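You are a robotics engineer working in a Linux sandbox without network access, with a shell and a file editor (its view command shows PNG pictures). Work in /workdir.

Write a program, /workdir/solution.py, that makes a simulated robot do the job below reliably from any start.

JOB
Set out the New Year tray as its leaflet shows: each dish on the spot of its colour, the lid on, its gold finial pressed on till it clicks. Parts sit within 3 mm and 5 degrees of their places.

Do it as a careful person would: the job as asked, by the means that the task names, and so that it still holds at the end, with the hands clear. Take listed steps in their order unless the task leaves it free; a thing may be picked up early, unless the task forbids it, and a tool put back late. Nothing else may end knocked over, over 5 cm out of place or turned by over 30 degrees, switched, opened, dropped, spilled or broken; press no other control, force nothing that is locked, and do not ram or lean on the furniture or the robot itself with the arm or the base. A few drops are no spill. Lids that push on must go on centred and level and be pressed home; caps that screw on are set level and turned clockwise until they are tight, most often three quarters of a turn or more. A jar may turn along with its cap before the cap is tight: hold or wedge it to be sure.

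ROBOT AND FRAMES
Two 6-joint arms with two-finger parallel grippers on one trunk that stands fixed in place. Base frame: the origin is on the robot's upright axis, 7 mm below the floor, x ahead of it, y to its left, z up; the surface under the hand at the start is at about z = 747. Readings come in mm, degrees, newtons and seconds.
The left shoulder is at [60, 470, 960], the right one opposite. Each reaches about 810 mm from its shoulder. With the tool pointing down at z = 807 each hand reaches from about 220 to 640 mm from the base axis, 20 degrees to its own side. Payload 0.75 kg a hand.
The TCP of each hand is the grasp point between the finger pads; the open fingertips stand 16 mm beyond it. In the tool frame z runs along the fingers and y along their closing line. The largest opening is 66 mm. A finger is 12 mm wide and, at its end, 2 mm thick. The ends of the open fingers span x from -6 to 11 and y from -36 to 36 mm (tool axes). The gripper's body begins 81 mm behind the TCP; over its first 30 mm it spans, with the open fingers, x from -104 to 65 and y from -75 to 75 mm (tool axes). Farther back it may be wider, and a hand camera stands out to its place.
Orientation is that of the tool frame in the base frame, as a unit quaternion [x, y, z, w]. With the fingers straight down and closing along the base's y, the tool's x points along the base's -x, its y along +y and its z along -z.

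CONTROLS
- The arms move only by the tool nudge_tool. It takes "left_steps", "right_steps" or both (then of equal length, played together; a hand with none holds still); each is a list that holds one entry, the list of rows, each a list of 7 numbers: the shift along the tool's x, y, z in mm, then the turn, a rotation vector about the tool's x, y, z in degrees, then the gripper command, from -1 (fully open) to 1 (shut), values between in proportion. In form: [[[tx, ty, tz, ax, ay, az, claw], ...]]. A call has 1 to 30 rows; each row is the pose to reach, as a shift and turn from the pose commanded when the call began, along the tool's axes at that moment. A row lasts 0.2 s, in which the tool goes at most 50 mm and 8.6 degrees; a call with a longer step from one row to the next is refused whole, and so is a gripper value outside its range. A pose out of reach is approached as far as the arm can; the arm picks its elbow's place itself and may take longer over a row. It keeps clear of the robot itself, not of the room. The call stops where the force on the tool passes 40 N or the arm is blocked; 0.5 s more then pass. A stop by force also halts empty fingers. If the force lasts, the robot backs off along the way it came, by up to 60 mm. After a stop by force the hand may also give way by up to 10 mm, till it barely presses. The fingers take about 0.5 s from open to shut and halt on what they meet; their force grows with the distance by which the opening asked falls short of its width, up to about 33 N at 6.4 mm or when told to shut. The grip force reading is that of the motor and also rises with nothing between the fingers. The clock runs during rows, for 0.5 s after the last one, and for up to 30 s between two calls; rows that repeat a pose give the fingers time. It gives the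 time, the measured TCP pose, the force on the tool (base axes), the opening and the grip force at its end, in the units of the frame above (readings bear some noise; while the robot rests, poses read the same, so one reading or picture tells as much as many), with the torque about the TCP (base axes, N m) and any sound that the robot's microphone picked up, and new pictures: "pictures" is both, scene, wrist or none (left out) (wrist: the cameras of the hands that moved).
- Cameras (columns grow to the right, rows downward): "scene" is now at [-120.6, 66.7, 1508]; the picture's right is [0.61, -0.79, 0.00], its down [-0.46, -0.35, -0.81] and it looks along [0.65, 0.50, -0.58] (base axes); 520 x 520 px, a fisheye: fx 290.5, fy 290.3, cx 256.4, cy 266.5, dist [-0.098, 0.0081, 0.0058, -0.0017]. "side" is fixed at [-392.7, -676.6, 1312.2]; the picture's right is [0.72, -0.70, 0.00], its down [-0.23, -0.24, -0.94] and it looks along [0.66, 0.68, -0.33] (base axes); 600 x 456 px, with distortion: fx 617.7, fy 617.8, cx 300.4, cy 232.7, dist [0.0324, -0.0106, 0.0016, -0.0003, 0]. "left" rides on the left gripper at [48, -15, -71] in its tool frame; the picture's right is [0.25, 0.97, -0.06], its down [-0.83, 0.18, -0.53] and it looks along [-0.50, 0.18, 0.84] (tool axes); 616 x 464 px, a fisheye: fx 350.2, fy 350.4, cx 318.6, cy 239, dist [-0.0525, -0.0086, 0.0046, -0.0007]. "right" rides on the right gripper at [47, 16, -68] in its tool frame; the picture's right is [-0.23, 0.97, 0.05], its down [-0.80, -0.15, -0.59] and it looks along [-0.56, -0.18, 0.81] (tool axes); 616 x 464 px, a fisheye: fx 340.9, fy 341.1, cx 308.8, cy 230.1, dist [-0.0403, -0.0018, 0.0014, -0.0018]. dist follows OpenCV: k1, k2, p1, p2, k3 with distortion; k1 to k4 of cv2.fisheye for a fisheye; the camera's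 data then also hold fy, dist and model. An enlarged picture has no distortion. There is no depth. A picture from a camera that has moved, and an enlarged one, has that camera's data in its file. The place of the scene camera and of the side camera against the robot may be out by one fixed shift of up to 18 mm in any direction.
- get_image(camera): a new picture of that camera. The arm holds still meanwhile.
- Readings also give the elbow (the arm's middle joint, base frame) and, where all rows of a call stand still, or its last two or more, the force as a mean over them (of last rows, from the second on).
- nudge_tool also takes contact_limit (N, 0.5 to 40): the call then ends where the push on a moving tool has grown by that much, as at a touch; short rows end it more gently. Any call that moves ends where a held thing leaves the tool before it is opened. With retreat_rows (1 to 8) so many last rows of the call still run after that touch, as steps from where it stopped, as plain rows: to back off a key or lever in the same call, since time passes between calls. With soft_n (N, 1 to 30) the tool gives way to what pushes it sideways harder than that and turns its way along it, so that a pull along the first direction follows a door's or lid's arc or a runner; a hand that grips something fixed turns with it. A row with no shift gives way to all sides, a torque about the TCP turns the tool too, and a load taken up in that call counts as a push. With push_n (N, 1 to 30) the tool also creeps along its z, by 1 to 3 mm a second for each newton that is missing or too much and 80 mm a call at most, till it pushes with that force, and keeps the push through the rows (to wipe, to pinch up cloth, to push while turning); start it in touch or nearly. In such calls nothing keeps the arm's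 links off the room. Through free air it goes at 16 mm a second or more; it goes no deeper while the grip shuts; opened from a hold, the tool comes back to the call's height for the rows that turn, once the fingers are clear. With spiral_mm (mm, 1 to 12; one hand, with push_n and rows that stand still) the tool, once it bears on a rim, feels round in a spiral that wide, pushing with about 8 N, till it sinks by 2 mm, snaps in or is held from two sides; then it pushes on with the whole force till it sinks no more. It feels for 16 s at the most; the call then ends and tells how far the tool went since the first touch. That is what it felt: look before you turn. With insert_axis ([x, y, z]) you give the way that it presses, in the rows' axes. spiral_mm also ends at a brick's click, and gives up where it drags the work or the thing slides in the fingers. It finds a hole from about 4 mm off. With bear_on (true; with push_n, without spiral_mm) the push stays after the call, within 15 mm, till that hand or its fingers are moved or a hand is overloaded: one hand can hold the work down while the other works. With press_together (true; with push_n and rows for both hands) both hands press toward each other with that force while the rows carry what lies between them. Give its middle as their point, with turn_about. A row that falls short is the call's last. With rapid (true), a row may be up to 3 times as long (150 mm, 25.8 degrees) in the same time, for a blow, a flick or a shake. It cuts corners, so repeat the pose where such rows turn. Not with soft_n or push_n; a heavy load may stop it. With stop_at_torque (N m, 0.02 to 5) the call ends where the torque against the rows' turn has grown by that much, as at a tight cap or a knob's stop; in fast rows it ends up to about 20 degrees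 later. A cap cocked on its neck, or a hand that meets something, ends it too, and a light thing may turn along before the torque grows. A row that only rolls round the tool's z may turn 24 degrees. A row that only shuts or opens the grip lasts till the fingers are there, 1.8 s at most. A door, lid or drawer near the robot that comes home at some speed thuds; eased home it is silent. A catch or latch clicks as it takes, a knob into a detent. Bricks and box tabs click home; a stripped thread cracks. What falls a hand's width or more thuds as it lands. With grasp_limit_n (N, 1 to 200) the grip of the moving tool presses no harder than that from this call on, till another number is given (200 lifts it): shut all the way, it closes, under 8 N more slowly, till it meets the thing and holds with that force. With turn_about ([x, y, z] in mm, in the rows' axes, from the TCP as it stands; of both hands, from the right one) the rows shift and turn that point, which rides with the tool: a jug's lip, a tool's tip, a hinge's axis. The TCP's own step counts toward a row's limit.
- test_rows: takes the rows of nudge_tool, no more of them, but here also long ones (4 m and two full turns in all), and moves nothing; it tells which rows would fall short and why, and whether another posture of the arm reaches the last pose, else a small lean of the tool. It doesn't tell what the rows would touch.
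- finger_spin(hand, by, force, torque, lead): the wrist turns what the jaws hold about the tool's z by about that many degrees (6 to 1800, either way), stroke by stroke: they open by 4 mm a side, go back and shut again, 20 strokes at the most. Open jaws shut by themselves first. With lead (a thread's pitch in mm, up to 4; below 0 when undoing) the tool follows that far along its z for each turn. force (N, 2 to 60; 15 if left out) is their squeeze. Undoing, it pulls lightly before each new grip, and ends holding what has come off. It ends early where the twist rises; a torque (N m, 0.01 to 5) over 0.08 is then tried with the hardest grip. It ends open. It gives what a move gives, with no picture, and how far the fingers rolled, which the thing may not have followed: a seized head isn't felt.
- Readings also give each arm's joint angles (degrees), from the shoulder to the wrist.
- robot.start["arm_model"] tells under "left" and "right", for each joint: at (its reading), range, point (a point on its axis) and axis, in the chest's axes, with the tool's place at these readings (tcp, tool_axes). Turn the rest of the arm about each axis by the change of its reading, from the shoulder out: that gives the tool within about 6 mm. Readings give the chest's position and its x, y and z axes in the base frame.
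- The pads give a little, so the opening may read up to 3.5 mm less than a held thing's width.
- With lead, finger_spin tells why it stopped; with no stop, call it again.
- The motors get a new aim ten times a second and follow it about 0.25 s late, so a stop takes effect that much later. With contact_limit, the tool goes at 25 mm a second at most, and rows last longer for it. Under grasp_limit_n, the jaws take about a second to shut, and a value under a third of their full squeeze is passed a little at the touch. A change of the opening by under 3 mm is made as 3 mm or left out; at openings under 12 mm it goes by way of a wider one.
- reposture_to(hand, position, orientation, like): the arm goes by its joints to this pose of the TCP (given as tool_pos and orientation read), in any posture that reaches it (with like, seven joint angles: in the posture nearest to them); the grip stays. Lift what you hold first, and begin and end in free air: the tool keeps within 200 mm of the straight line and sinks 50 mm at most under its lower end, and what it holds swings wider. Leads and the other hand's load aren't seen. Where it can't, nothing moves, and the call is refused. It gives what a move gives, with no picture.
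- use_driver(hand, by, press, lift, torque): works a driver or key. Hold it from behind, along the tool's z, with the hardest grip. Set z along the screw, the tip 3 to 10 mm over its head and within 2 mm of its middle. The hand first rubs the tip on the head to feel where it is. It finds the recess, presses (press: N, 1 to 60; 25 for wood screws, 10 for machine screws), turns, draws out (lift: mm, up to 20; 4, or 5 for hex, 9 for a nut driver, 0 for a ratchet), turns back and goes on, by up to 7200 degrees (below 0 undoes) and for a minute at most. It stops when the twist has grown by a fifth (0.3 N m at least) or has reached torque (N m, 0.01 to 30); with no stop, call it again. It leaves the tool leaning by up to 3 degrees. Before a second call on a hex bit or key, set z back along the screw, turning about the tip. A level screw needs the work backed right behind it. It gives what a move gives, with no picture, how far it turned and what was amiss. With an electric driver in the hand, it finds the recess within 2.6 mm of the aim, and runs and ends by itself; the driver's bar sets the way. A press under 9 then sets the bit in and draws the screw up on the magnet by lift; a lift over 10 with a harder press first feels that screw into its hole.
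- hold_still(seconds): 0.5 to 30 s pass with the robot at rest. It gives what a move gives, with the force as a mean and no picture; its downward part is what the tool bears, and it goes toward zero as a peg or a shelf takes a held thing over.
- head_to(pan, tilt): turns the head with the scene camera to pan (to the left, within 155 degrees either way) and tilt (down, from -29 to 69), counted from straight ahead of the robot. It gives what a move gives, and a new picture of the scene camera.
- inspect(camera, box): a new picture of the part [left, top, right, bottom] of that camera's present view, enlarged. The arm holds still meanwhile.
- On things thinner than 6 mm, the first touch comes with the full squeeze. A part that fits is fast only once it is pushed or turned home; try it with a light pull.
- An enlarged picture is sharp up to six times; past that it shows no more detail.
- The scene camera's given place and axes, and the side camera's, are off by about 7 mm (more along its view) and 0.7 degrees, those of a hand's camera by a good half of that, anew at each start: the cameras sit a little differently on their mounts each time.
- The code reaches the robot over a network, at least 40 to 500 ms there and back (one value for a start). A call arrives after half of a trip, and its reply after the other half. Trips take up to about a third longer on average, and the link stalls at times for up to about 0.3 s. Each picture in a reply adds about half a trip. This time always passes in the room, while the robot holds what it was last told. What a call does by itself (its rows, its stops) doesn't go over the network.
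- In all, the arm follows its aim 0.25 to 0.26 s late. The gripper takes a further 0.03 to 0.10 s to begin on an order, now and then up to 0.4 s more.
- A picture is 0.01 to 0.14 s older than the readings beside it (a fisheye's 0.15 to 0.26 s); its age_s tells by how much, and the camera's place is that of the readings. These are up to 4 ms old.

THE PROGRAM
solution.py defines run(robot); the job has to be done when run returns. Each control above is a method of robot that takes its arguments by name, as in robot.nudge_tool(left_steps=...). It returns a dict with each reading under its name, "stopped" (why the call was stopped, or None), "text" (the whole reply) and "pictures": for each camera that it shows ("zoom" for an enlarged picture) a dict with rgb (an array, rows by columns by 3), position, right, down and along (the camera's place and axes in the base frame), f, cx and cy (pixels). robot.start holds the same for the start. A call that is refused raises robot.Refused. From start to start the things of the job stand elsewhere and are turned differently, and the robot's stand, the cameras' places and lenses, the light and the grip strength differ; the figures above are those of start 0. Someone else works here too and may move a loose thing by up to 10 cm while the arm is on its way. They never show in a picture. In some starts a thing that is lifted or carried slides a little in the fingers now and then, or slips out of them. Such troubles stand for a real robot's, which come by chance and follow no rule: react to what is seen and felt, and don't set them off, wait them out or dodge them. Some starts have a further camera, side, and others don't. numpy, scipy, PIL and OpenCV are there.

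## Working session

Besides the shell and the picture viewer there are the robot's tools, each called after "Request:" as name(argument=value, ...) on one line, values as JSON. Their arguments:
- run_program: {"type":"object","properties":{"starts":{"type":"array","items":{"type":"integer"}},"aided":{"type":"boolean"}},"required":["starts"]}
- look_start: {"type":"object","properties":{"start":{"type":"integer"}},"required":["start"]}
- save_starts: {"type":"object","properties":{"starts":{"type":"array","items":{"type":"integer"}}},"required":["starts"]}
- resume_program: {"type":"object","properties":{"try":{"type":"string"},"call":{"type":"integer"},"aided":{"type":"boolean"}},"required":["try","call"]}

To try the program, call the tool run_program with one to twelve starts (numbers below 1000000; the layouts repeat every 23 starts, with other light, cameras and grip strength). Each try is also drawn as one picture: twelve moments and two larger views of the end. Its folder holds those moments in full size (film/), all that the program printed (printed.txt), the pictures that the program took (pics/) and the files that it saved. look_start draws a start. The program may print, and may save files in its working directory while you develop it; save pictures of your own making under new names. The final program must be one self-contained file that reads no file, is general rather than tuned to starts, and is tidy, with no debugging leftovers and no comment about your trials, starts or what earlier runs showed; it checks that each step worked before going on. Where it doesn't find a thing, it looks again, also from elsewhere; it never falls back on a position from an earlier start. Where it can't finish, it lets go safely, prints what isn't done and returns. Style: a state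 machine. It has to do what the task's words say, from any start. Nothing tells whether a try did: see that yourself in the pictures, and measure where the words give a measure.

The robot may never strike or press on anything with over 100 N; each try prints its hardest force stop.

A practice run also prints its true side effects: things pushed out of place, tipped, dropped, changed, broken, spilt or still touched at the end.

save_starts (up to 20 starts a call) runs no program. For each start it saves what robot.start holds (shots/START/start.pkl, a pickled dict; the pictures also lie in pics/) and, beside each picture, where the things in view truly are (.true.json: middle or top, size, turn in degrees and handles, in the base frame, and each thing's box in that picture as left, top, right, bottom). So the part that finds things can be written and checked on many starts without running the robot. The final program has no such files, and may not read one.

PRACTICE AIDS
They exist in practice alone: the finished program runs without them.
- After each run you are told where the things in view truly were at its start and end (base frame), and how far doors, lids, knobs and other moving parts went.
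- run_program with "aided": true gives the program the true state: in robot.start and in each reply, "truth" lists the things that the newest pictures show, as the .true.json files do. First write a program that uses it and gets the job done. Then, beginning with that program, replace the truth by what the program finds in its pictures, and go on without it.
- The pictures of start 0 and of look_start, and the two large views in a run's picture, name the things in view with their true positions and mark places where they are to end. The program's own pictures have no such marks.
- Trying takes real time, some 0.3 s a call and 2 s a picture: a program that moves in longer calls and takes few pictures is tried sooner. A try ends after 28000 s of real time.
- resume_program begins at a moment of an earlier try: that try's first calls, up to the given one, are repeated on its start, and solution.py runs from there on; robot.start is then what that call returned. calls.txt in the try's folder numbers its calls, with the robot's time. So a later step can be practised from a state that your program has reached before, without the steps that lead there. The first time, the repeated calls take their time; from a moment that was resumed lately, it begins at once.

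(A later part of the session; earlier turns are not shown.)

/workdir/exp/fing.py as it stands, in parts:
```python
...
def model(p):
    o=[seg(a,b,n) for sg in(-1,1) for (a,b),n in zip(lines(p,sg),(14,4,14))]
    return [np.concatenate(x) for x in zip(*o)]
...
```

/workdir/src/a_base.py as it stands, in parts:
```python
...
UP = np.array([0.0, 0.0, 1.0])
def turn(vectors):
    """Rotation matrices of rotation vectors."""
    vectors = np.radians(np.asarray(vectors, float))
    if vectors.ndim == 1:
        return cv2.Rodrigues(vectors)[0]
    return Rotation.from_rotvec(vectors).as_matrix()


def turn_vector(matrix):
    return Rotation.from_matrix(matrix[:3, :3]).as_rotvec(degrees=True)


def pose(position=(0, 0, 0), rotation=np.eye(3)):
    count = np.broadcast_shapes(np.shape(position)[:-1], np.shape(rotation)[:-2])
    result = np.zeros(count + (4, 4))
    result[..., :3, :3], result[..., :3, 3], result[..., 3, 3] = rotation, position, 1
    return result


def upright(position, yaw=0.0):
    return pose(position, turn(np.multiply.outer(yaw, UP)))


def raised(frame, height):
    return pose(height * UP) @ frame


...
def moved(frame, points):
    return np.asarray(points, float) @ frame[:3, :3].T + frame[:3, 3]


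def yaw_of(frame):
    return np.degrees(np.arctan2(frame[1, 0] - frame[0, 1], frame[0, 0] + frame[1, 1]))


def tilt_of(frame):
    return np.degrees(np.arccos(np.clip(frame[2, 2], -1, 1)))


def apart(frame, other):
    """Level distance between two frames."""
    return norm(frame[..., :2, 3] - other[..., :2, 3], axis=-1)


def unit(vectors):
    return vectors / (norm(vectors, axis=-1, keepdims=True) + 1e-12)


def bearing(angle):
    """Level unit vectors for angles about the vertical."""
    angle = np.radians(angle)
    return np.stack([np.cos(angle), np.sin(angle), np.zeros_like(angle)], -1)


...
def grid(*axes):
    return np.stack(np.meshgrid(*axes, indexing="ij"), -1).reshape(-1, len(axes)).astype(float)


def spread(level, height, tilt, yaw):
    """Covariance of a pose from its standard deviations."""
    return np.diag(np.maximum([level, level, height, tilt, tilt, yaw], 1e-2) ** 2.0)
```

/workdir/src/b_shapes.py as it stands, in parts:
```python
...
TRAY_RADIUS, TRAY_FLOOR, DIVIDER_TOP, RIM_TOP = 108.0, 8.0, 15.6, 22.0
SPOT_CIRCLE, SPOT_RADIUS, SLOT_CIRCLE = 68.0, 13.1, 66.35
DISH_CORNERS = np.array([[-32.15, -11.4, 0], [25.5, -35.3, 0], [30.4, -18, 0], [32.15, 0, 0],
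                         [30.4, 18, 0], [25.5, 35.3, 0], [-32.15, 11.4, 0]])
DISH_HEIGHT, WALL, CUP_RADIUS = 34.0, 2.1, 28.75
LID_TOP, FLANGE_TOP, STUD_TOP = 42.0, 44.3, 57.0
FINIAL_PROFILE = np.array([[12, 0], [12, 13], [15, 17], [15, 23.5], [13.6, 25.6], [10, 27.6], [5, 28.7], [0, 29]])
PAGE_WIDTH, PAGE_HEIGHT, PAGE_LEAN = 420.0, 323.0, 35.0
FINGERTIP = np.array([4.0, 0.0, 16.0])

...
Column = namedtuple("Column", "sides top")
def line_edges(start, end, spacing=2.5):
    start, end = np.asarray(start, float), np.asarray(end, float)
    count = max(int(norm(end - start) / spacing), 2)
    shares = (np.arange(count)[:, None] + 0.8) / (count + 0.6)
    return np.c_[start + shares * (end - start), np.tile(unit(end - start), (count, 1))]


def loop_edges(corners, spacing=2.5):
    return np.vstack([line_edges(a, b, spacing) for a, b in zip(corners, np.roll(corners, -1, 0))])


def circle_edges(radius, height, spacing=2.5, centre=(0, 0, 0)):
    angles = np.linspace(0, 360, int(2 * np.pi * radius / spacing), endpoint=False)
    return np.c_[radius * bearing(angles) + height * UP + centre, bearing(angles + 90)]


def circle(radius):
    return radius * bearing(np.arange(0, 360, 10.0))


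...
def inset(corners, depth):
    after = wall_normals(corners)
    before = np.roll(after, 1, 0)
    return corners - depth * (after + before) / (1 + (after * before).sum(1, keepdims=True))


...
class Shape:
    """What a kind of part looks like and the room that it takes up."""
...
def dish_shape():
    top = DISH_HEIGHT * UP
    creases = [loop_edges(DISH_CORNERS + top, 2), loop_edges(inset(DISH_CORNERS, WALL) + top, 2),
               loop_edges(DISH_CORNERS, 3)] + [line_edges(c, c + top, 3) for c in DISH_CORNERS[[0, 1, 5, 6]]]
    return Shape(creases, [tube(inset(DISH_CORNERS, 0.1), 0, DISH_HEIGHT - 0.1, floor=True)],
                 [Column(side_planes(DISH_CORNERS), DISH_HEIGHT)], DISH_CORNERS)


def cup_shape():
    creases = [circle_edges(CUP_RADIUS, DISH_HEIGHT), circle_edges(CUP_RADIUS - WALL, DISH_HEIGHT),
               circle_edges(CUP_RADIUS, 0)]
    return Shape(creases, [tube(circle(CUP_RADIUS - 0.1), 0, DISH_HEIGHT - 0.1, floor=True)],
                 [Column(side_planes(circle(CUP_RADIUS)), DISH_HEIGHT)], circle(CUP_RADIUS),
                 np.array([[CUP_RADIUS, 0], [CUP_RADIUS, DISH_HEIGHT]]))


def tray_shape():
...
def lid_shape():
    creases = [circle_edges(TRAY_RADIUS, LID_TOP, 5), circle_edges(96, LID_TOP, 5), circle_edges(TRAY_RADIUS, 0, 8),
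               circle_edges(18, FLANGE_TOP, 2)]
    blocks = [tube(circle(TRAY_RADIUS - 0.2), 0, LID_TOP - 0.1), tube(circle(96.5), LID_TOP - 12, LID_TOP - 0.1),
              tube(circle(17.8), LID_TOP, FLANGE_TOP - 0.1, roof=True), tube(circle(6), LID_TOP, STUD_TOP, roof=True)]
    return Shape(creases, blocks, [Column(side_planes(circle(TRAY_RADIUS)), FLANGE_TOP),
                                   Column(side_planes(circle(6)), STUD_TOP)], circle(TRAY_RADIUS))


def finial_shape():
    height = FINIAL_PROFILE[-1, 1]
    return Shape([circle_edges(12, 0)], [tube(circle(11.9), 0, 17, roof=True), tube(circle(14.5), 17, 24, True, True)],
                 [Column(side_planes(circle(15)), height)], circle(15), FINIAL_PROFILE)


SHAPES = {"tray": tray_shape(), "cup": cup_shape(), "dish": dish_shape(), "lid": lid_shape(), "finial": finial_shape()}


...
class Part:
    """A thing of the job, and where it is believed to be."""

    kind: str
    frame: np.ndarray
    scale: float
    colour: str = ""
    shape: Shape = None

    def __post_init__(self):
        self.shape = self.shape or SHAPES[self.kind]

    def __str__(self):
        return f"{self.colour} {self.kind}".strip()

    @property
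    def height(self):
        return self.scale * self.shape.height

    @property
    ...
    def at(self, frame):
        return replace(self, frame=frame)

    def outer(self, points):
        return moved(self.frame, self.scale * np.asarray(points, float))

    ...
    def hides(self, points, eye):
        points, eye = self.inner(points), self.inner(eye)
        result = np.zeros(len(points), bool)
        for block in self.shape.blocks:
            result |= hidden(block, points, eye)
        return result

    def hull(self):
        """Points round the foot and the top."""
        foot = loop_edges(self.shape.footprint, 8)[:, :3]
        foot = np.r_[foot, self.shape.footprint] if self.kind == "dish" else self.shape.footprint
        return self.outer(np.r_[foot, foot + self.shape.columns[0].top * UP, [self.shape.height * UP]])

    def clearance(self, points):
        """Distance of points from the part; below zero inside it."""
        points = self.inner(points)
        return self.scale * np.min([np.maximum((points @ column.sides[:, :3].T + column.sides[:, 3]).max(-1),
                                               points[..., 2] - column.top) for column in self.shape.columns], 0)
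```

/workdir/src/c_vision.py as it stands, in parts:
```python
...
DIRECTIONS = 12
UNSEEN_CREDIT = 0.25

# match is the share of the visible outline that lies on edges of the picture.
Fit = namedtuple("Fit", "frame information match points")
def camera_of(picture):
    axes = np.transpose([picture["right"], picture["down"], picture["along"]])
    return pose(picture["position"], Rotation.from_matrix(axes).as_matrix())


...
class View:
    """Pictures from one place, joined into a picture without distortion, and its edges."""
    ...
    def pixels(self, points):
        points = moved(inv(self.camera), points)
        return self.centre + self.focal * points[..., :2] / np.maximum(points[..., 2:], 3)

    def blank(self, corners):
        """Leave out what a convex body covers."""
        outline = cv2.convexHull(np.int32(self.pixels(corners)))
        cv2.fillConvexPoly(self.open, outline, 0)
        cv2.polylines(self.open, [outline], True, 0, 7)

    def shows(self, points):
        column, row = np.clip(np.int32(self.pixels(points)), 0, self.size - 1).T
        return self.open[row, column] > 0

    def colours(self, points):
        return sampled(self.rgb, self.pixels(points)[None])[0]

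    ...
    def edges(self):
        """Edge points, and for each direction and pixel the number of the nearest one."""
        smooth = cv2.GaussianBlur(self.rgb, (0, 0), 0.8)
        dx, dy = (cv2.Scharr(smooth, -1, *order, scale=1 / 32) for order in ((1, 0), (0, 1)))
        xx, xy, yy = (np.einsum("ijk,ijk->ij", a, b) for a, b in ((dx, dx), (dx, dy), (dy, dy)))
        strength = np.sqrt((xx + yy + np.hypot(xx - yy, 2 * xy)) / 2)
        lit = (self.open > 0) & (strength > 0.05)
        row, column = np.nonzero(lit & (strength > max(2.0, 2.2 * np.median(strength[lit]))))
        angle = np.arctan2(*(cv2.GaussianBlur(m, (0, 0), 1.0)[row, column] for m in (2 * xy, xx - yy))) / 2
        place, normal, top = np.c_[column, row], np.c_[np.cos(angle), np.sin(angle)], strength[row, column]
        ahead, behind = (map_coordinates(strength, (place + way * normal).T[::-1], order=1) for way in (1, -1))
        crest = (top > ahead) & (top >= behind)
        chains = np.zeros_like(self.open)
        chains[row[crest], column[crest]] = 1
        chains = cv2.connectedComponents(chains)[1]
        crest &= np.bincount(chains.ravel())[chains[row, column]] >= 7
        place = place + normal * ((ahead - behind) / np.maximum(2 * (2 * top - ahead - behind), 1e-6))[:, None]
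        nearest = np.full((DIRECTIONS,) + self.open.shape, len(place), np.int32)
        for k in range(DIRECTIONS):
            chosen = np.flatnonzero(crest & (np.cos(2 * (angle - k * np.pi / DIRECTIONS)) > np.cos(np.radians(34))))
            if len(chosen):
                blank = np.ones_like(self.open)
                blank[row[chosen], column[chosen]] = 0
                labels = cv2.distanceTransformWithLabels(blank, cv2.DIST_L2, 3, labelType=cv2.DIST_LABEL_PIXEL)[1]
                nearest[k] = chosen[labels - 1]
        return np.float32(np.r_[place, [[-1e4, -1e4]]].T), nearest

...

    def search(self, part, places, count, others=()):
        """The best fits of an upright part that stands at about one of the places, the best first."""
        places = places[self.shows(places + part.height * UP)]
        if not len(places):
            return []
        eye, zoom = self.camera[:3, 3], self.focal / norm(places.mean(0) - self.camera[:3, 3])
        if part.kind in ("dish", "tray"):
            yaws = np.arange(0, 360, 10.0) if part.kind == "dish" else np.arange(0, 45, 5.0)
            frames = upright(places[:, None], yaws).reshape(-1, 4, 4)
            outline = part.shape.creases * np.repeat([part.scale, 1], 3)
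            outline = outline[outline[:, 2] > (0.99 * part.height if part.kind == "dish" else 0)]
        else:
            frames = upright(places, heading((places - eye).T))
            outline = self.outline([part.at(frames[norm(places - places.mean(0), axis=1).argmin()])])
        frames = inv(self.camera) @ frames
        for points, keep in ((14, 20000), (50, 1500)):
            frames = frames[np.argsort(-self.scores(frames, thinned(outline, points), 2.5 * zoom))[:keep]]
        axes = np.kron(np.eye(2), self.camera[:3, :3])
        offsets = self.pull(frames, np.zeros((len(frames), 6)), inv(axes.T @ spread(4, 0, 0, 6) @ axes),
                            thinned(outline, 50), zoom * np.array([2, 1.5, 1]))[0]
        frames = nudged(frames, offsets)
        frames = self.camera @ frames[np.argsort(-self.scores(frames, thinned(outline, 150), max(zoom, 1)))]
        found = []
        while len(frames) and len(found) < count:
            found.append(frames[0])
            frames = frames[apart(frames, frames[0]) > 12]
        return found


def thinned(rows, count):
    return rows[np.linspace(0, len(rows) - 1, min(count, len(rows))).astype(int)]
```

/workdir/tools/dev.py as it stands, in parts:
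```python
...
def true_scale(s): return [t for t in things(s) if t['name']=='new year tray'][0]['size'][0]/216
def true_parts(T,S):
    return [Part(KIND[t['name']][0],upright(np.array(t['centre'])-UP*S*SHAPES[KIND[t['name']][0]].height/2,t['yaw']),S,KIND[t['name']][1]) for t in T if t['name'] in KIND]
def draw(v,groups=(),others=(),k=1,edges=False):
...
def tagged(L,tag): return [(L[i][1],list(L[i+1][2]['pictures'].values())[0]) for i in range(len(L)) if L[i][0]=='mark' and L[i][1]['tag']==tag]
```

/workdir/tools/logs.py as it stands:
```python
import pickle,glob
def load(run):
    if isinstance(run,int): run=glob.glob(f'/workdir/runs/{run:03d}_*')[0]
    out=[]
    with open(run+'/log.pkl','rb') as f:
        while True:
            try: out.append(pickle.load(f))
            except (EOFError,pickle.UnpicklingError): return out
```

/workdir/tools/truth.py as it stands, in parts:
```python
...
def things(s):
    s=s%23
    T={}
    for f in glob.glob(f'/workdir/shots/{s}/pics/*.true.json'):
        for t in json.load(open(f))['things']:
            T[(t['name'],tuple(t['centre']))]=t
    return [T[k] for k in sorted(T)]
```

View /tmp/m1.png

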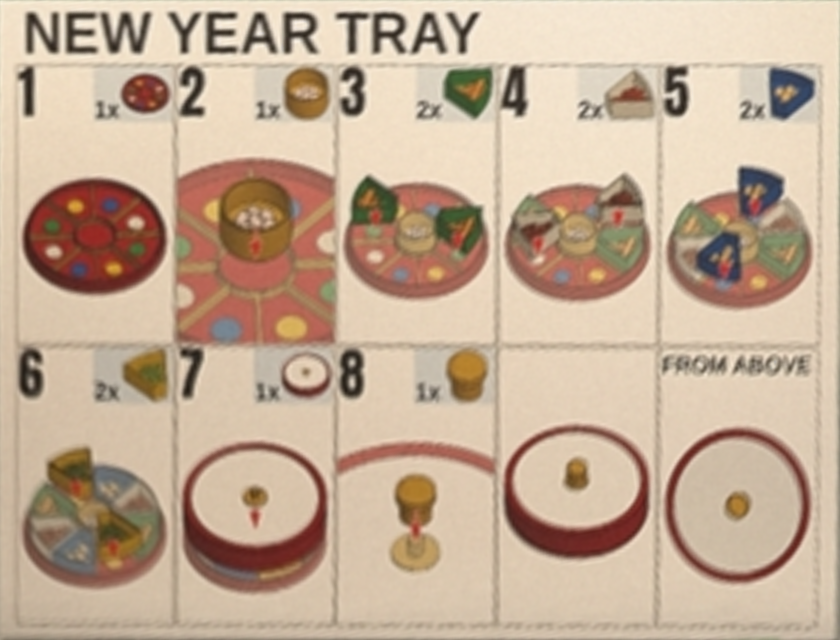

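```bash
cd /workdir && python3 - <<'E'
s=open('src/b_shapes.py').read()
s=s.replace("PAGE_WIDTH, PAGE_HEIGHT, PAGE_LEAN = 420.0, 323.0, 35.0\n","""PAGE = pose(rotation=turn([0, 30, 0]))
PAGE_CORNERS = np.array([[0, 210, 0], [0, -210, 0], [0, -210, 297], [0, 210, 297]])
PAGE_COLUMNS, PAGE_ROWS = np.linspace(201, -201, 6), (267, 137, 7)
""")
s=s.replace('''SHAPES = {"tray": tray_shape(), "cup": cup_shape(), "dish": dish_shape(), "lid": lid_shape(), "finial": finial_shape()}
''','''def leaflet_shape():
    lines = [([0, y, PAGE_ROWS[0]], [0, y, PAGE_ROWS[-1]]) for y in PAGE_COLUMNS]
    lines += [([0, PAGE_COLUMNS[0], z], [0, PAGE_COLUMNS[-1], z]) for z in PAGE_ROWS]
    corners = moved(PAGE, PAGE_CORNERS)
    sides = np.array([[*-PAGE[:3, 0], 0], [0, 1, 0, -210], [0, -1, 0, -210]])
    return Shape([loop_edges(corners, 8)] + [line_edges(*moved(PAGE, line), 25) for line in lines],
                 columns=[Column(sides, corners[:, 2].max())])


SHAPES = {"tray": tray_shape(), "cup": cup_shape(), "dish": dish_shape(), "lid": lid_shape(),
          "finial": finial_shape(), "leaflet": leaflet_shape()}
''')
s=s.replace('''    shape: Shape = None

    def __post_init__(self):
        self.shape = self.shape or SHAPES[self.kind]
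''','''    doubt: np.ndarray = field(default_factory=lambda: spread(2, 0.3, 0, 1.5))
    shape: Shape = None

    def __post_init__(self):
        self.shape = self.shape or SHAPES[self.kind]
''')
s=s.replace("circle_edges(18, FLANGE_TOP, 2)]","circle_edges(18, FLANGE_TOP, 2)]")
open('src/b_shapes.py','w').write(s)
s=open('src/c_vision.py').read()
s=s.replace('''    def shows(self, points):''','''    def strike(self, part):
        """Leave out the edges that a part accounts for."""
        if part.kind == "leaflet":
            self.blank(part.outer(moved(PAGE, PAGE_CORNERS)))
        elif part.kind in ("tray", "lid"):
            outline = self.outline([part])
            ends = [self.pixels(moved(part.frame, outline[:, :3] + way * outline[:, 3:])) for way in (-3, 3)]
            cv2.polylines(self.open, list(np.int32(np.stack(ends, 1) + 0.5)), False, 0, 3)
        else:
            self.blank(part.hull())

    def shows(self, points):''')
s=s.replace('''    def search(self, part, places, count, others=()):
        """The best fits of an upright part that stands at about one of the places, the best first."""''','''    def search(self, part, places, count):
        """Rough poses of an upright part that stands at about one of the places, the likeliest first."""''')
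s=s.replace('''        if part.kind in ("dish", "tray"):
            yaws = np.arange(0, 360, 10.0) if part.kind == "dish" else np.arange(0, 45, 5.0)
            frames = upright(places[:, None], yaws).reshape(-1, 4, 4)''','''        if part.kind in SEARCH_YAWS:
            frames = upright(places[:, None], np.arange(*SEARCH_YAWS[part.kind])).reshape(-1, 4, 4)''')
s=s.replace('''UNSEEN_CREDIT = 0.25
''','''UNSEEN_CREDIT = 0.25
SEARCH_YAWS = {"dish": (0, 360, 10.0), "tray": (0, 45, 5.0), "leaflet": (-24, 25, 1.5)}
''')
s=s.replace("def thinned(rows, count):",'''def joined(pictures, camera):
    """One view made of enlarged pictures."""
    slopes = np.vstack([(np.array([[0, 0], p["rgb"].shape[1::-1]]) - [p["cx"], p["cy"]]) / p["f"] for p in pictures])
    return View(pictures, camera, 1100.0, slopes.min(0), slopes.max(0))


def thinned(rows, count):''')
open('src/c_vision.py','w').write(s)
E
cat > src/e_table.py <<'E'
# ---------------------------------------------------------------- the things on the table

WORK_ZONE = (200, 800), (-300, 810)
TABLE_HEIGHT = 752.0
COLOURS = {"green": (0.24, 0.50, 0.26), "white": (0.34, 0.33, 0.33),
           "blue": (0.18, 0.29, 0.53), "yellow": (0.52, 0.39, 0.09)}
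WANTED = Counter({("lid", ""): 1, ("cup", ""): 1, **{("dish", colour): 2 for colour in COLOURS}, ("finial", ""): 1})


def colour_misfits(samples):
    """How far the samples' middle colour lies from each of the named colours."""
    colour = np.median(samples, 0)
    return norm(colour / (colour.sum() + 1e-6) - np.array(list(COLOURS.values())), axis=1)


def shared_out(misfits, times):
    """Names for patches of colour, each name used so many times."""
    return [list(COLOURS)[k // times] for k in linear_sum_assignment(np.repeat(misfits, times, 1))[1]]


def colour_of(view, part):
    """The colour of a dish's rim. Other parts need no colour to tell them apart."""
    rim = part.outer(loop_edges(inset(DISH_CORNERS, WALL / 2) + DISH_HEIGHT * UP)[:, :3])
    if part.kind != "dish" or not view.shows(rim).any():
        return ""
    misfits = colour_misfits(view.colours(rim[view.shows(rim)]))
    return list(COLOURS)[misfits.argmin()] if misfits.min() < 0.22 else "other"


def disc(radius):
    points = grid(*[np.linspace(-radius, radius, 11)] * 2)
    return points[norm(points, axis=1) <= radius]


def zone_places(height, spacing):
    return grid(*[np.arange(low, high, spacing) for low, high in WORK_ZONE], [height])


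def find_tray(view):
    """The empty tray, its scale chosen so that it stands at about the height of the table."""
    eye, found = view.camera[:3, 3], []
    for scale in (0.9, 0.95, 1.0, 1.05, 1.1):
        tray = Part("tray", np.eye(4), scale, doubt=spread(0.7, 0, 0, 0.4))
        for frame in view.search(tray, zone_places(TABLE_HEIGHT, 6), 1):
            ray = np.r_[unit(frame[:3, 3] - eye), 0, 0, 0]
            found.append((view.fit([tray.at(frame)], spread(3, 3, 1, 3) + 30 ** 2 * np.outer(ray, ray)), tray))
    fit, tray = max(found, key=lambda pair: pair[0].match)
    if fit.match < 0.55:
        return None
    ratio = (TABLE_HEIGHT - eye[2]) / (fit.frame[2, 3] - eye[2])
    return replace(tray, frame=pose(eye + ratio * (fit.frame[:3, 3] - eye), fit.frame[:3, :3]), scale=ratio * tray.scale)


class Table:
    """The tray, the leaflet and the loose parts, as they were last seen."""

    def __init__(self, view, tray):
        self.tray, self.scale, self.parts, self.supported = tray, tray.scale, [], []
        patch = np.pad(disc(0.6 * SPOT_RADIUS), ((0, 0), (0, 1))) + TRAY_FLOOR * UP
        self.spots = shared_out([colour_misfits(view.colours(tray.outer(patch + SPOT_CIRCLE * bearing(45 * k))))
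                                 for k in range(8)], 2)
        self.leaflet = self.order = None

    @property
    def level(self):
        return self.tray.frame[2, 3]

    def read_leaflet(self, view):
        """Find the leaflet behind the tray, and read the order of the dishes from its steps 3 to 6."""
        leaflet = Part("leaflet", np.eye(4), 1.0)
        places = self.tray.frame[:3, 3] + grid(np.arange(110, 330, 6), np.arange(-200, 200, 6), [-5])
        fits = [view.fit([leaflet.at(frame)], spread(10, 6, 1.5, 2)) for frame in view.search(leaflet, places, 4)]
        fit = max(fits, key=lambda fit: fit.match, default=None)
        if fit is None or fit.match < 0.5:
            return False
        self.leaflet, misfits = leaflet.at(fit.frame), []
        patch = np.pad(disc(8), ((0, 0), (1, 0)))
        paper = np.median(view.colours(moved(fit.frame @ PAGE, patch + [0, -100, PAGE_ROWS[0] + 15])), 0)
        for step in range(2, 6):
            icon = patch + [0, PAGE_COLUMNS[step % 5 + 1] + 14, PAGE_ROWS[step // 5] - 13]
            misfits.append(colour_misfits(view.colours(moved(fit.frame @ PAGE, icon)) / paper))
        dishes = [("dish", colour) for colour in shared_out(np.square(misfits), 1)]
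        self.order = [("cup", ""), *dishes, ("lid", ""), ("finial", "")]
        return True

    def having(self, kind, colour=""):
        return [part for part in self.parts if (part.kind, part.colour) == (kind, colour)]

    def besides(self, *parts):
        return [other for other in (self.tray, *self.parts) if other not in parts]

    def missing(self):
        return WANTED - Counter((part.kind, part.colour) for part in self.parts)

    def places(self, part):
        """The poses in which a part would be in its place."""
        floor = raised(self.tray.frame, TRAY_FLOOR * self.scale)
        if part.kind == "dish":
            return [floor @ upright(SLOT_CIRCLE * self.scale * bearing(45 * k), 45 * k)
                    for k, colour in enumerate(self.spots) if colour == part.colour]
        if part.kind == "finial":
            return [raised(lid.frame, FLANGE_TOP * self.scale) for lid in self.having("lid") if self.in_place(lid)]
        return [floor]

    def sits_at(self, part, place):
        offset = inv(place) @ part.frame
        return (norm(offset[:2, 3]) < 4 and abs(offset[2, 3]) < 2.5 and tilt_of(offset) < 4
                and (part.kind != "dish" or abs(yaw_of(offset)) < 6))

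    def in_place(self, part):
        return any(self.sits_at(part, place) for place in self.places(part))

    def tray_group(self, *without):
        return [self.tray] + [part for part in self.parts if part not in without and self.in_place(part)]

    def open_steps(self):
        return [step for step in self.order if sum(map(self.in_place, self.having(*step))) < WANTED[step]]

    def shift(self, group, frame):
        """Give the first part of a group a new pose; the rest ride along."""
        change = frame @ inv(group[0].frame)
        for part in group:
            part.frame = change @ part.frame

    def footing(self, part):
        """The part's pose if it stood flat on what is under its middle."""
        height = self.level
        if apart(part.frame, self.tray.frame) < (6 if part.kind == "lid" else 95 * self.scale):
            height += TRAY_FLOOR * self.scale
        for lid in self.having("lid"):
            if part.kind != "lid" and apart(part.frame, lid.frame) < lid.radius and part.frame[2, 3] > lid.frame[2, 3] + 25:
                height = lid.frame[2, 3] + self.scale * (FLANGE_TOP if apart(part.frame, lid.frame) < 18 else LID_TOP)
        return upright([*part.frame[:2, 3], height], yaw_of(part.frame))

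    def measure(self, view, part, doubt, tries=120, flat=0.93):
        """Fit a part near its pose; it counts as standing flat unless a free pose fits clearly better."""
        others = self.besides(part)
        free = view.fit([part], doubt, others, tries)
        start, eye = part.at(free.frame), view.camera[:3, 3]
        standing = self.footing(start)
        ray = start.outer(part.shape.height * UP) - eye
        standing[:2, 3] += ray[:2] / min(ray[2], -20) * np.clip(standing[2, 3] - free.frame[2, 3], -15, 15)
        fit = view.fit([part.at(self.footing(part.at(standing)))], spread(2, 0.5, 0.4, 2), others, 20)
        footing = self.footing(part.at(fit.frame))
        level = abs(fit.frame[2, 3] - footing[2, 3]) + part.radius * np.radians(tilt_of(fit.frame)) < 3.5
        if level and fit.match > flat * free.match:
            return fit, replace(part, frame=footing, doubt=spread(2, 0.3, 0, 1.5))
        return free, replace(part, frame=free.frame, doubt=spread(2, 2, 1.5, 1.5) + 9 * inv(free.information + 9 * inv(doubt)))

    def confirm(self, view):
        """Follow the tray and the known parts; forget those that are no longer where they were."""
        group = self.tray_group()
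        for doubt, tries in ((spread(3, 1, 0.3, 2), 120), (spread(40, 1, 0.3, 6), 3000)):
            fit = view.fit(group, doubt, self.besides(*group), tries)
            if fit.match > 0.5:
                break
        else:
            return False
        self.shift(group, upright([*fit.frame[:2, 3], self.level], yaw_of(fit.frame)))
        view.camera = self.tray.frame @ inv(fit.frame) @ view.camera
        covered = any(part.kind == "lid" for part in group)
        for part in list(self.parts):
            if covered and part in group and part.kind in ("cup", "dish"):
                continue
            fit, seen = self.measure(view, part, part.doubt + spread(2, 0, 0, 2), 40)
            if fit.match > 0.5 and colour_of(view, seen) == part.colour:
                part.frame, part.doubt = seen.frame, seen.doubt
            else:
                self.parts.remove(part)
        return True

    def discover(self, view):
        """Look for the missing parts: first for upright ones, then for tilted ones."""
        view.edges
        for part in (self.leaflet, *self.besides()):
            view.strike(part)
        for doubt, tries in ((spread(3, 1, 1, 4), 30), (spread(7, 8, 12, 15), 700)):
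            for kind in ("lid", "cup", "dish", "finial"):
                count = sum(number for (wanted, _), number in self.missing().items() if wanted == kind)
                if count:
                    self.discover_kind(view, Part(kind, np.eye(4), self.scale), count, doubt, tries)

    def discover_kind(self, view, model, count, doubt, tries):
        frames = view.search(model, zone_places(self.level, 5), 2 * count + 3)
        found = [self.measure(view, model.at(frame), doubt, tries) for frame in frames]
        for fit, part in sorted(found, key=lambda pair: -pair[0].match):
            outline = view.outline([part])
            part.colour = colour_of(view, part)
            fresh = view.shows(moved(part.frame, outline[:, :3])).mean() > 0.5
            if fit.match > 0.62 and fresh and self.missing()[part.kind, part.colour]:
                self.parts.append(part)
                view.strike(part)
                if tilt_of(part.frame) < 1 and abs(part.frame[2, 3] - self.level) < 1:
                    self.supported.append(part.frame[:2, 3])

    def free_spots(self, part, gone=()):
        """Free places on the board: between those where parts were seen to stand on it."""
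        known = np.r_[self.supported, self.tray.outer(circle(TRAY_RADIUS))[:, :2]]
        sides = ConvexHull(known).equations
        spots = zone_places(self.level, 8)
        spots = spots[(spots[:, :2] @ sides[:, :2].T + sides[:, 2]).max(1) < -20]
        room = np.min([other.clearance(spots) for other in self.besides(part, *gone)], 0) - part.radius
        return spots[room > 6], room[room > 6]


E
cat > /tmp/t3.py <<'E'
exec(open('/workdir/tools/dev.py').read())
_m=Table.measure;LOG=[]
def m(self,*a,**k): r=_m(self,*a,**k);LOG.append(r);return r
Table.measure=m
for run in sorted(glob.glob('runs/012_*')):
    s=int(run.split('start')[1]);L=load(run);t=time.time();P=[p for _,p in tagged(L,'tile')];v=joined(P,camera_of(P[0]));tray=find_tray(v);LOG.clear()
    TS=true_scale(s);TP=true_parts(things(s),TS);tr=[p for p in TP if p.kind=='tray'][0]
    rel=inv(tray.frame)@v.camera;rel[:3,3]*=TS/tray.scale;k=round((yaw_of(tray.frame)-yaw_of(tr.frame))/45);tray=replace(tray,frame=tr.frame@upright([0,0,0],45*k),scale=TS);v.camera=tray.frame@rel
    T=Table(v,tray);ok=T.spots==[list(COLOURS)[(i+k)%4] for i in range(8)]
    lv=joined([tagged(L,'leaflet')[0][1]],v.camera);T.read_leaflet(lv);T.discover(v)
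    print(s,ok,''.join(c[:1] for _,c in T.order),(T.leaflet.frame[:3,3]-tray.frame[:3,3]).round(),turn_vector(T.leaflet.frame).round(),'%.2f'%lv.fit([T.leaflet],spread(1,1,1,1)).match,dict(T.missing()),'%.1fs'%(time.time()-t));o=[];bad=[0]
    for f,p in LOG:
        q=min([q for q in TP if q.kind==p.kind],key=lambda q:apart(q.frame,p.frame));d=norm(q.outer(17*UP)-p.outer(17*UP))
        if p in T.parts:o.append('%s %.2f/%.0f%s%s'%(str(p)[:1],f.match,d,'!' if q.colour!=p.colour else '',' T%.0f'%tilt_of(p.frame) if tilt_of(p.frame)>.1 else ''))
        elif d>12: bad.append(f.match)
    print('   ',*o,'| false %.2f'%max(bad))
    pickle.dump(T,open(f'/tmp/table{s}.pkl','wb'))
E
python3 /tmp/t3.py
```

```text
100 True gwby [211. -13.   2.] [-1.  1. -6.] 0.84 {('dish', 'green'): 1, ('dish', 'blue'): 1} 5.6s
    l 0.91/3 c 0.72/2 b 0.88/3 y 0.82/1 y 0.83/3 g 0.71/2 w 0.76/2! w 0.82/2 f 0.85/3 | false 0.61
102 True gwby [175.  26.   0.] [-1.  0. -4.] 0.83 {('dish', 'blue'): 2} 5.7s
    l 0.91/0 c 0.72/1 y 0.91/1 g 0.80/1 w 0.84/1 y 0.90/0 w 0.73/1! f 0.86/1 g 0.66/13 T2 | false 0.71
104 True gwby [204. -11.   3.] [-1.  0. -4.] 0.85 {} 4.4s
    l 0.90/2 c 0.74/2 y 0.82/3 y 0.80/2 g 0.81/3 b 0.84/3 b 0.73/1 w 0.81/2 g 0.74/3 w 0.80/1 f 0.85/1 | false 0.58
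107 True gwby [207. -17.   2.] [-1.  0.  4.] 0.83 {('dish', 'blue'): 1} 5.9s
    l 0.91/3 c 0.75/3 y 0.91/3 y 0.84/1 w 0.84/2 b 0.70/3 g 0.66/0 g 0.72/2 w 0.85/1 f 0.78/1 | false 0.59
109 True gwby [160. -85.   3.] [-0.  1.  3.] 0.85 {('dish', 'green'): 1} 5.9s
    l 0.91/2 c 0.77/1 b 0.88/1 g 0.80/1 w 0.90/1 y 0.94/2 b 0.81/1 y 0.81/1 w 0.92/1 f 0.89/1 | false 0.65
110 True gwby [170.   8.   2.] [-1.  0. -7.] 0.84 {} 4.5s
    l 0.90/1 c 0.77/2 w 0.94/2 y 0.93/1 g 0.83/2 b 0.77/2 b 0.76/1 w 0.91/1 y 0.89/2 g 0.63/1 f 0.93/0 | false 0.58
113 True gwby [193.  34.   2.] [ -1.   1. -14.] 0.85 {('dish', 'green'): 2, ('dish', 'blue'): 1} 6.2s
    l 0.90/2 c 0.78/2 y 0.83/2 w 0.93/2 b 0.78/2 y 0.73/2 w 0.83/1 f 0.96/1 | false 0.69
118 True gwby [178.  34.   2.] [-1. -0. 13.] 0.81 {('dish', 'blue'): 1} 5.9s
    l 0.88/1 c 0.66/2 g 0.76/2 y 0.79/3 b 0.74/2 w 0.90/2 w 0.86/3 y 0.78/2 f 0.95/1 g 0.70/7 T2 | false 0.88
```

```bash
cd /workdir && cat >> tools/dev.py <<'E'
def true_view(run):
    s=int(run.split('start')[1]);L=load(run);P=[p for _,p in tagged(L,'tile')];v=joined(P,camera_of(P[0]));tray=find_tray(v)
    TS=true_scale(s);TP=true_parts(things(s),TS);tr=[p for p in TP if p.kind=='tray'][0]
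    rel=inv(tray.frame)@v.camera;rel[:3,3]*=TS/tray.scale;k=round((yaw_of(tray.frame)-yaw_of(tr.frame))/45);tray=replace(tray,frame=tr.frame@upright([0,0,0],45*k),scale=TS);v.camera=tray.frame@rel
    return s,L,v,tray,TP,k
E
cat > /tmp/t5.py <<'E'
exec(open('/workdir/tools/dev.py').read())
C={c:[] for c in COLOURS};ims=[]
for run in sorted(glob.glob('runs/012_*')):
    s,L,v,tray,TP,k=true_view(run);tr=[p for p in TP if p.kind=='tray'][0];w=v.colours(tr.outer([68*bearing(a)+8*UP for a in(45,225)])).mean(0)
    for p in TP:
        if p.kind!='dish':continue
        p.frame=v.fit([p],spread(3,1,1,3)).frame
        P=p.outer(np.vstack([loop_edges(DISH_CORNERS+z*UP,4)[:,:3] for z in(22,26,30)]+[loop_edges(inset(DISH_CORNERS,WALL)+z*UP,4)[:,:3] for z in(28,31)]));P=P[~p.hides(P,v.camera[:3,3])]
        c=np.median(v.colours(P),0);C[p.colour].append([*(c/c.sum()),*(c/w/(c/w).sum()),c.sum()/w.sum()])
    if s in(113,109):
        u=v.pixels(np.array([p.frame[:3,3] for p in TP if p.kind=='dish']));a,b=(u.min(0).astype(int)-70)*2,(u.max(0).astype(int)+60)*2;ims.append(draw(v,k=2,edges=True)[a[1]:b[1],a[0]:b[0]])
for c in C: x=np.array(C[c]);print(c,x.mean(0),x.std(0))
cv2.imwrite('/tmp/m1.png',ims[1])
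E
python3 /tmp/t5.py
```

```text
green [0.32 0.46 0.22 0.3  0.46 0.24 0.28] [0.05 0.04 0.03 0.04 0.03 0.03 0.05]
white [0.39 0.34 0.27 0.37 0.34 0.29 0.57] [0.02 0.01 0.02 0.02 0.01 0.02 0.07]
blue [0.28 0.31 0.4  0.26 0.31 0.43 0.32] [0.03 0.01 0.03 0.03 0.01 0.04 0.04]
yellow [0.53 0.39 0.08 0.51 0.4  0.09 0.42] [0.02 0.02 0.03 0.02 0.01 0.03 0.05]
```

View /tmp/m1.png

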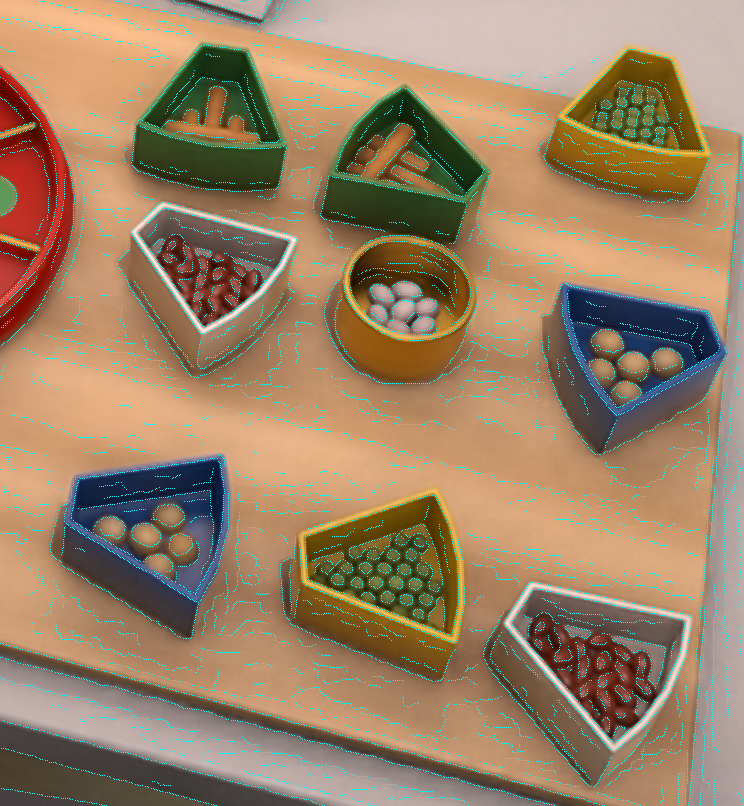

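```bash
cd /workdir && python3 - <<'E'
s=open('src/c_vision.py').read()
s=s.replace("smooth = cv2.GaussianBlur(self.rgb, (0, 0), 0.8)","smooth = cv2.GaussianBlur(128 / GAMMA * ((np.maximum(self.rgb, 0) + 12) / 140) ** GAMMA, (0, 0), BLUR)")
s=s.replace("max(2.0, 2.2 * np.median","max(FAINTEST_EDGE, 2.2 * np.median")
s=s.replace("UNSEEN_CREDIT = 0.25\n","GAMMA, BLUR, FAINTEST_EDGE = 0.5, 0.6, 3.5\nUNSEEN_CREDIT = 0.25\n")
open('src/c_vision.py','w').write(s)
E
cat > /tmp/t5.py <<'E'
exec(open('/workdir/tools/dev.py').read())
C={c:[] for c in COLOURS};R={}
for run in sorted(glob.glob('runs/012_*')):
    s,L,v,tray,TP,k=true_view(run);T=pickle.load(open(f'/tmp/table{s}.pkl','rb'));tr=[p for p in TP if p.kind=='tray'][0];w=v.colours(tr.outer([68*bearing(a)+8*UP for a in(45,225)])).mean(0)
    D=[p for p in TP if p.kind=='dish' and abs(p.frame[2,3]-tr.frame[2,3])<1.6]
    for p in D:
        p.frame=v.fit([p],spread(3,1,1,3)).frame
        P=p.outer(np.vstack([loop_edges(inset(DISH_CORNERS,WALL)+z*UP,4)[:,:3] for z in(24,27,30)]));P=P[~p.hides(P,v.camera[:3,3])]
        c=np.median(v.colours(P),0);C[p.colour].append([*(c/c.sum()),*(c/w/(c/w).sum())])
    o=v.open.copy()
    for key in product((1,.4),(.4,.8),(2,4,6)):
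        GAMMA,BLUR,FAINTEST_EDGE=key;v.open=o.copy();del v.edges;v.edges
        good=[v.fit([p],spread(2,1,1,2),tries=10).match for p in D]
        for p in [T.leaflet,T.tray,*T.having('lid'),*[p for p in TP if p.kind in('dish','cup')]]: v.strike(p)
        m=Part('dish',np.eye(4),T.scale);bad=[v.fit([m.at(F)],spread(7,8,12,15),tries=300).match for F in v.search(m,zone_places(T.level,10),3)]
        R.setdefault(key,[]).append([np.mean(good),min(good),max(bad)])
    GAMMA,BLUR,FAINTEST_EDGE=.5,.6,3.5
for c in C: x=np.array(C[c]);print(c,x.mean(0),x.std(0))
for k in R: x=np.array(R[k]);print(k,x.mean(0),x[:,1].min().round(2),x[:,2].max().round(2))
E
python3 /tmp/t5.py
```

```text
green [0.27 0.52 0.21 0.26 0.52 0.22] [0.01 0.02 0.02 0.01 0.01 0.02]
white [0.38 0.33 0.29 0.36 0.33 0.31] [0.01 0.01 0.01 0.01 0.   0.01]
blue [0.18 0.31 0.51 0.17 0.3  0.54] [0.02 0.01 0.02 0.02 0.01 0.02]
yellow [0.55 0.41 0.04 0.53 0.42 0.05] [0.03 0.02 0.03 0.03 0.02 0.04]
(1, 0.4, 2) [0.85 0.76 0.64] 0.68 0.75
(1, 0.4, 4) [0.85 0.76 0.63] 0.68 0.75
(1, 0.4, 6) [0.85 0.76 0.62] 0.68 0.66
(1, 0.8, 2) [0.81 0.69 0.6 ] 0.61 0.77
(1, 0.8, 4) [0.81 0.69 0.59] 0.61 0.69
(1, 0.8, 6) [0.8  0.69 0.57] 0.61 0.64
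(0.4, 0.4, 2) [0.82 0.7  0.64] 0.63 0.72
(0.4, 0.4, 4) [0.82 0.7  0.64] 0.63 0.72
(0.4, 0.4, 6) [0.82 0.7  0.64] 0.63 0.72
(0.4, 0.8, 2) [0.77 0.66 0.57] 0.58 0.71
(0.4, 0.8, 4) [0.77 0.66 0.57] 0.58 0.7
(0.4, 0.8, 6) [0.77 0.66 0.57] 0.58 0.7
```

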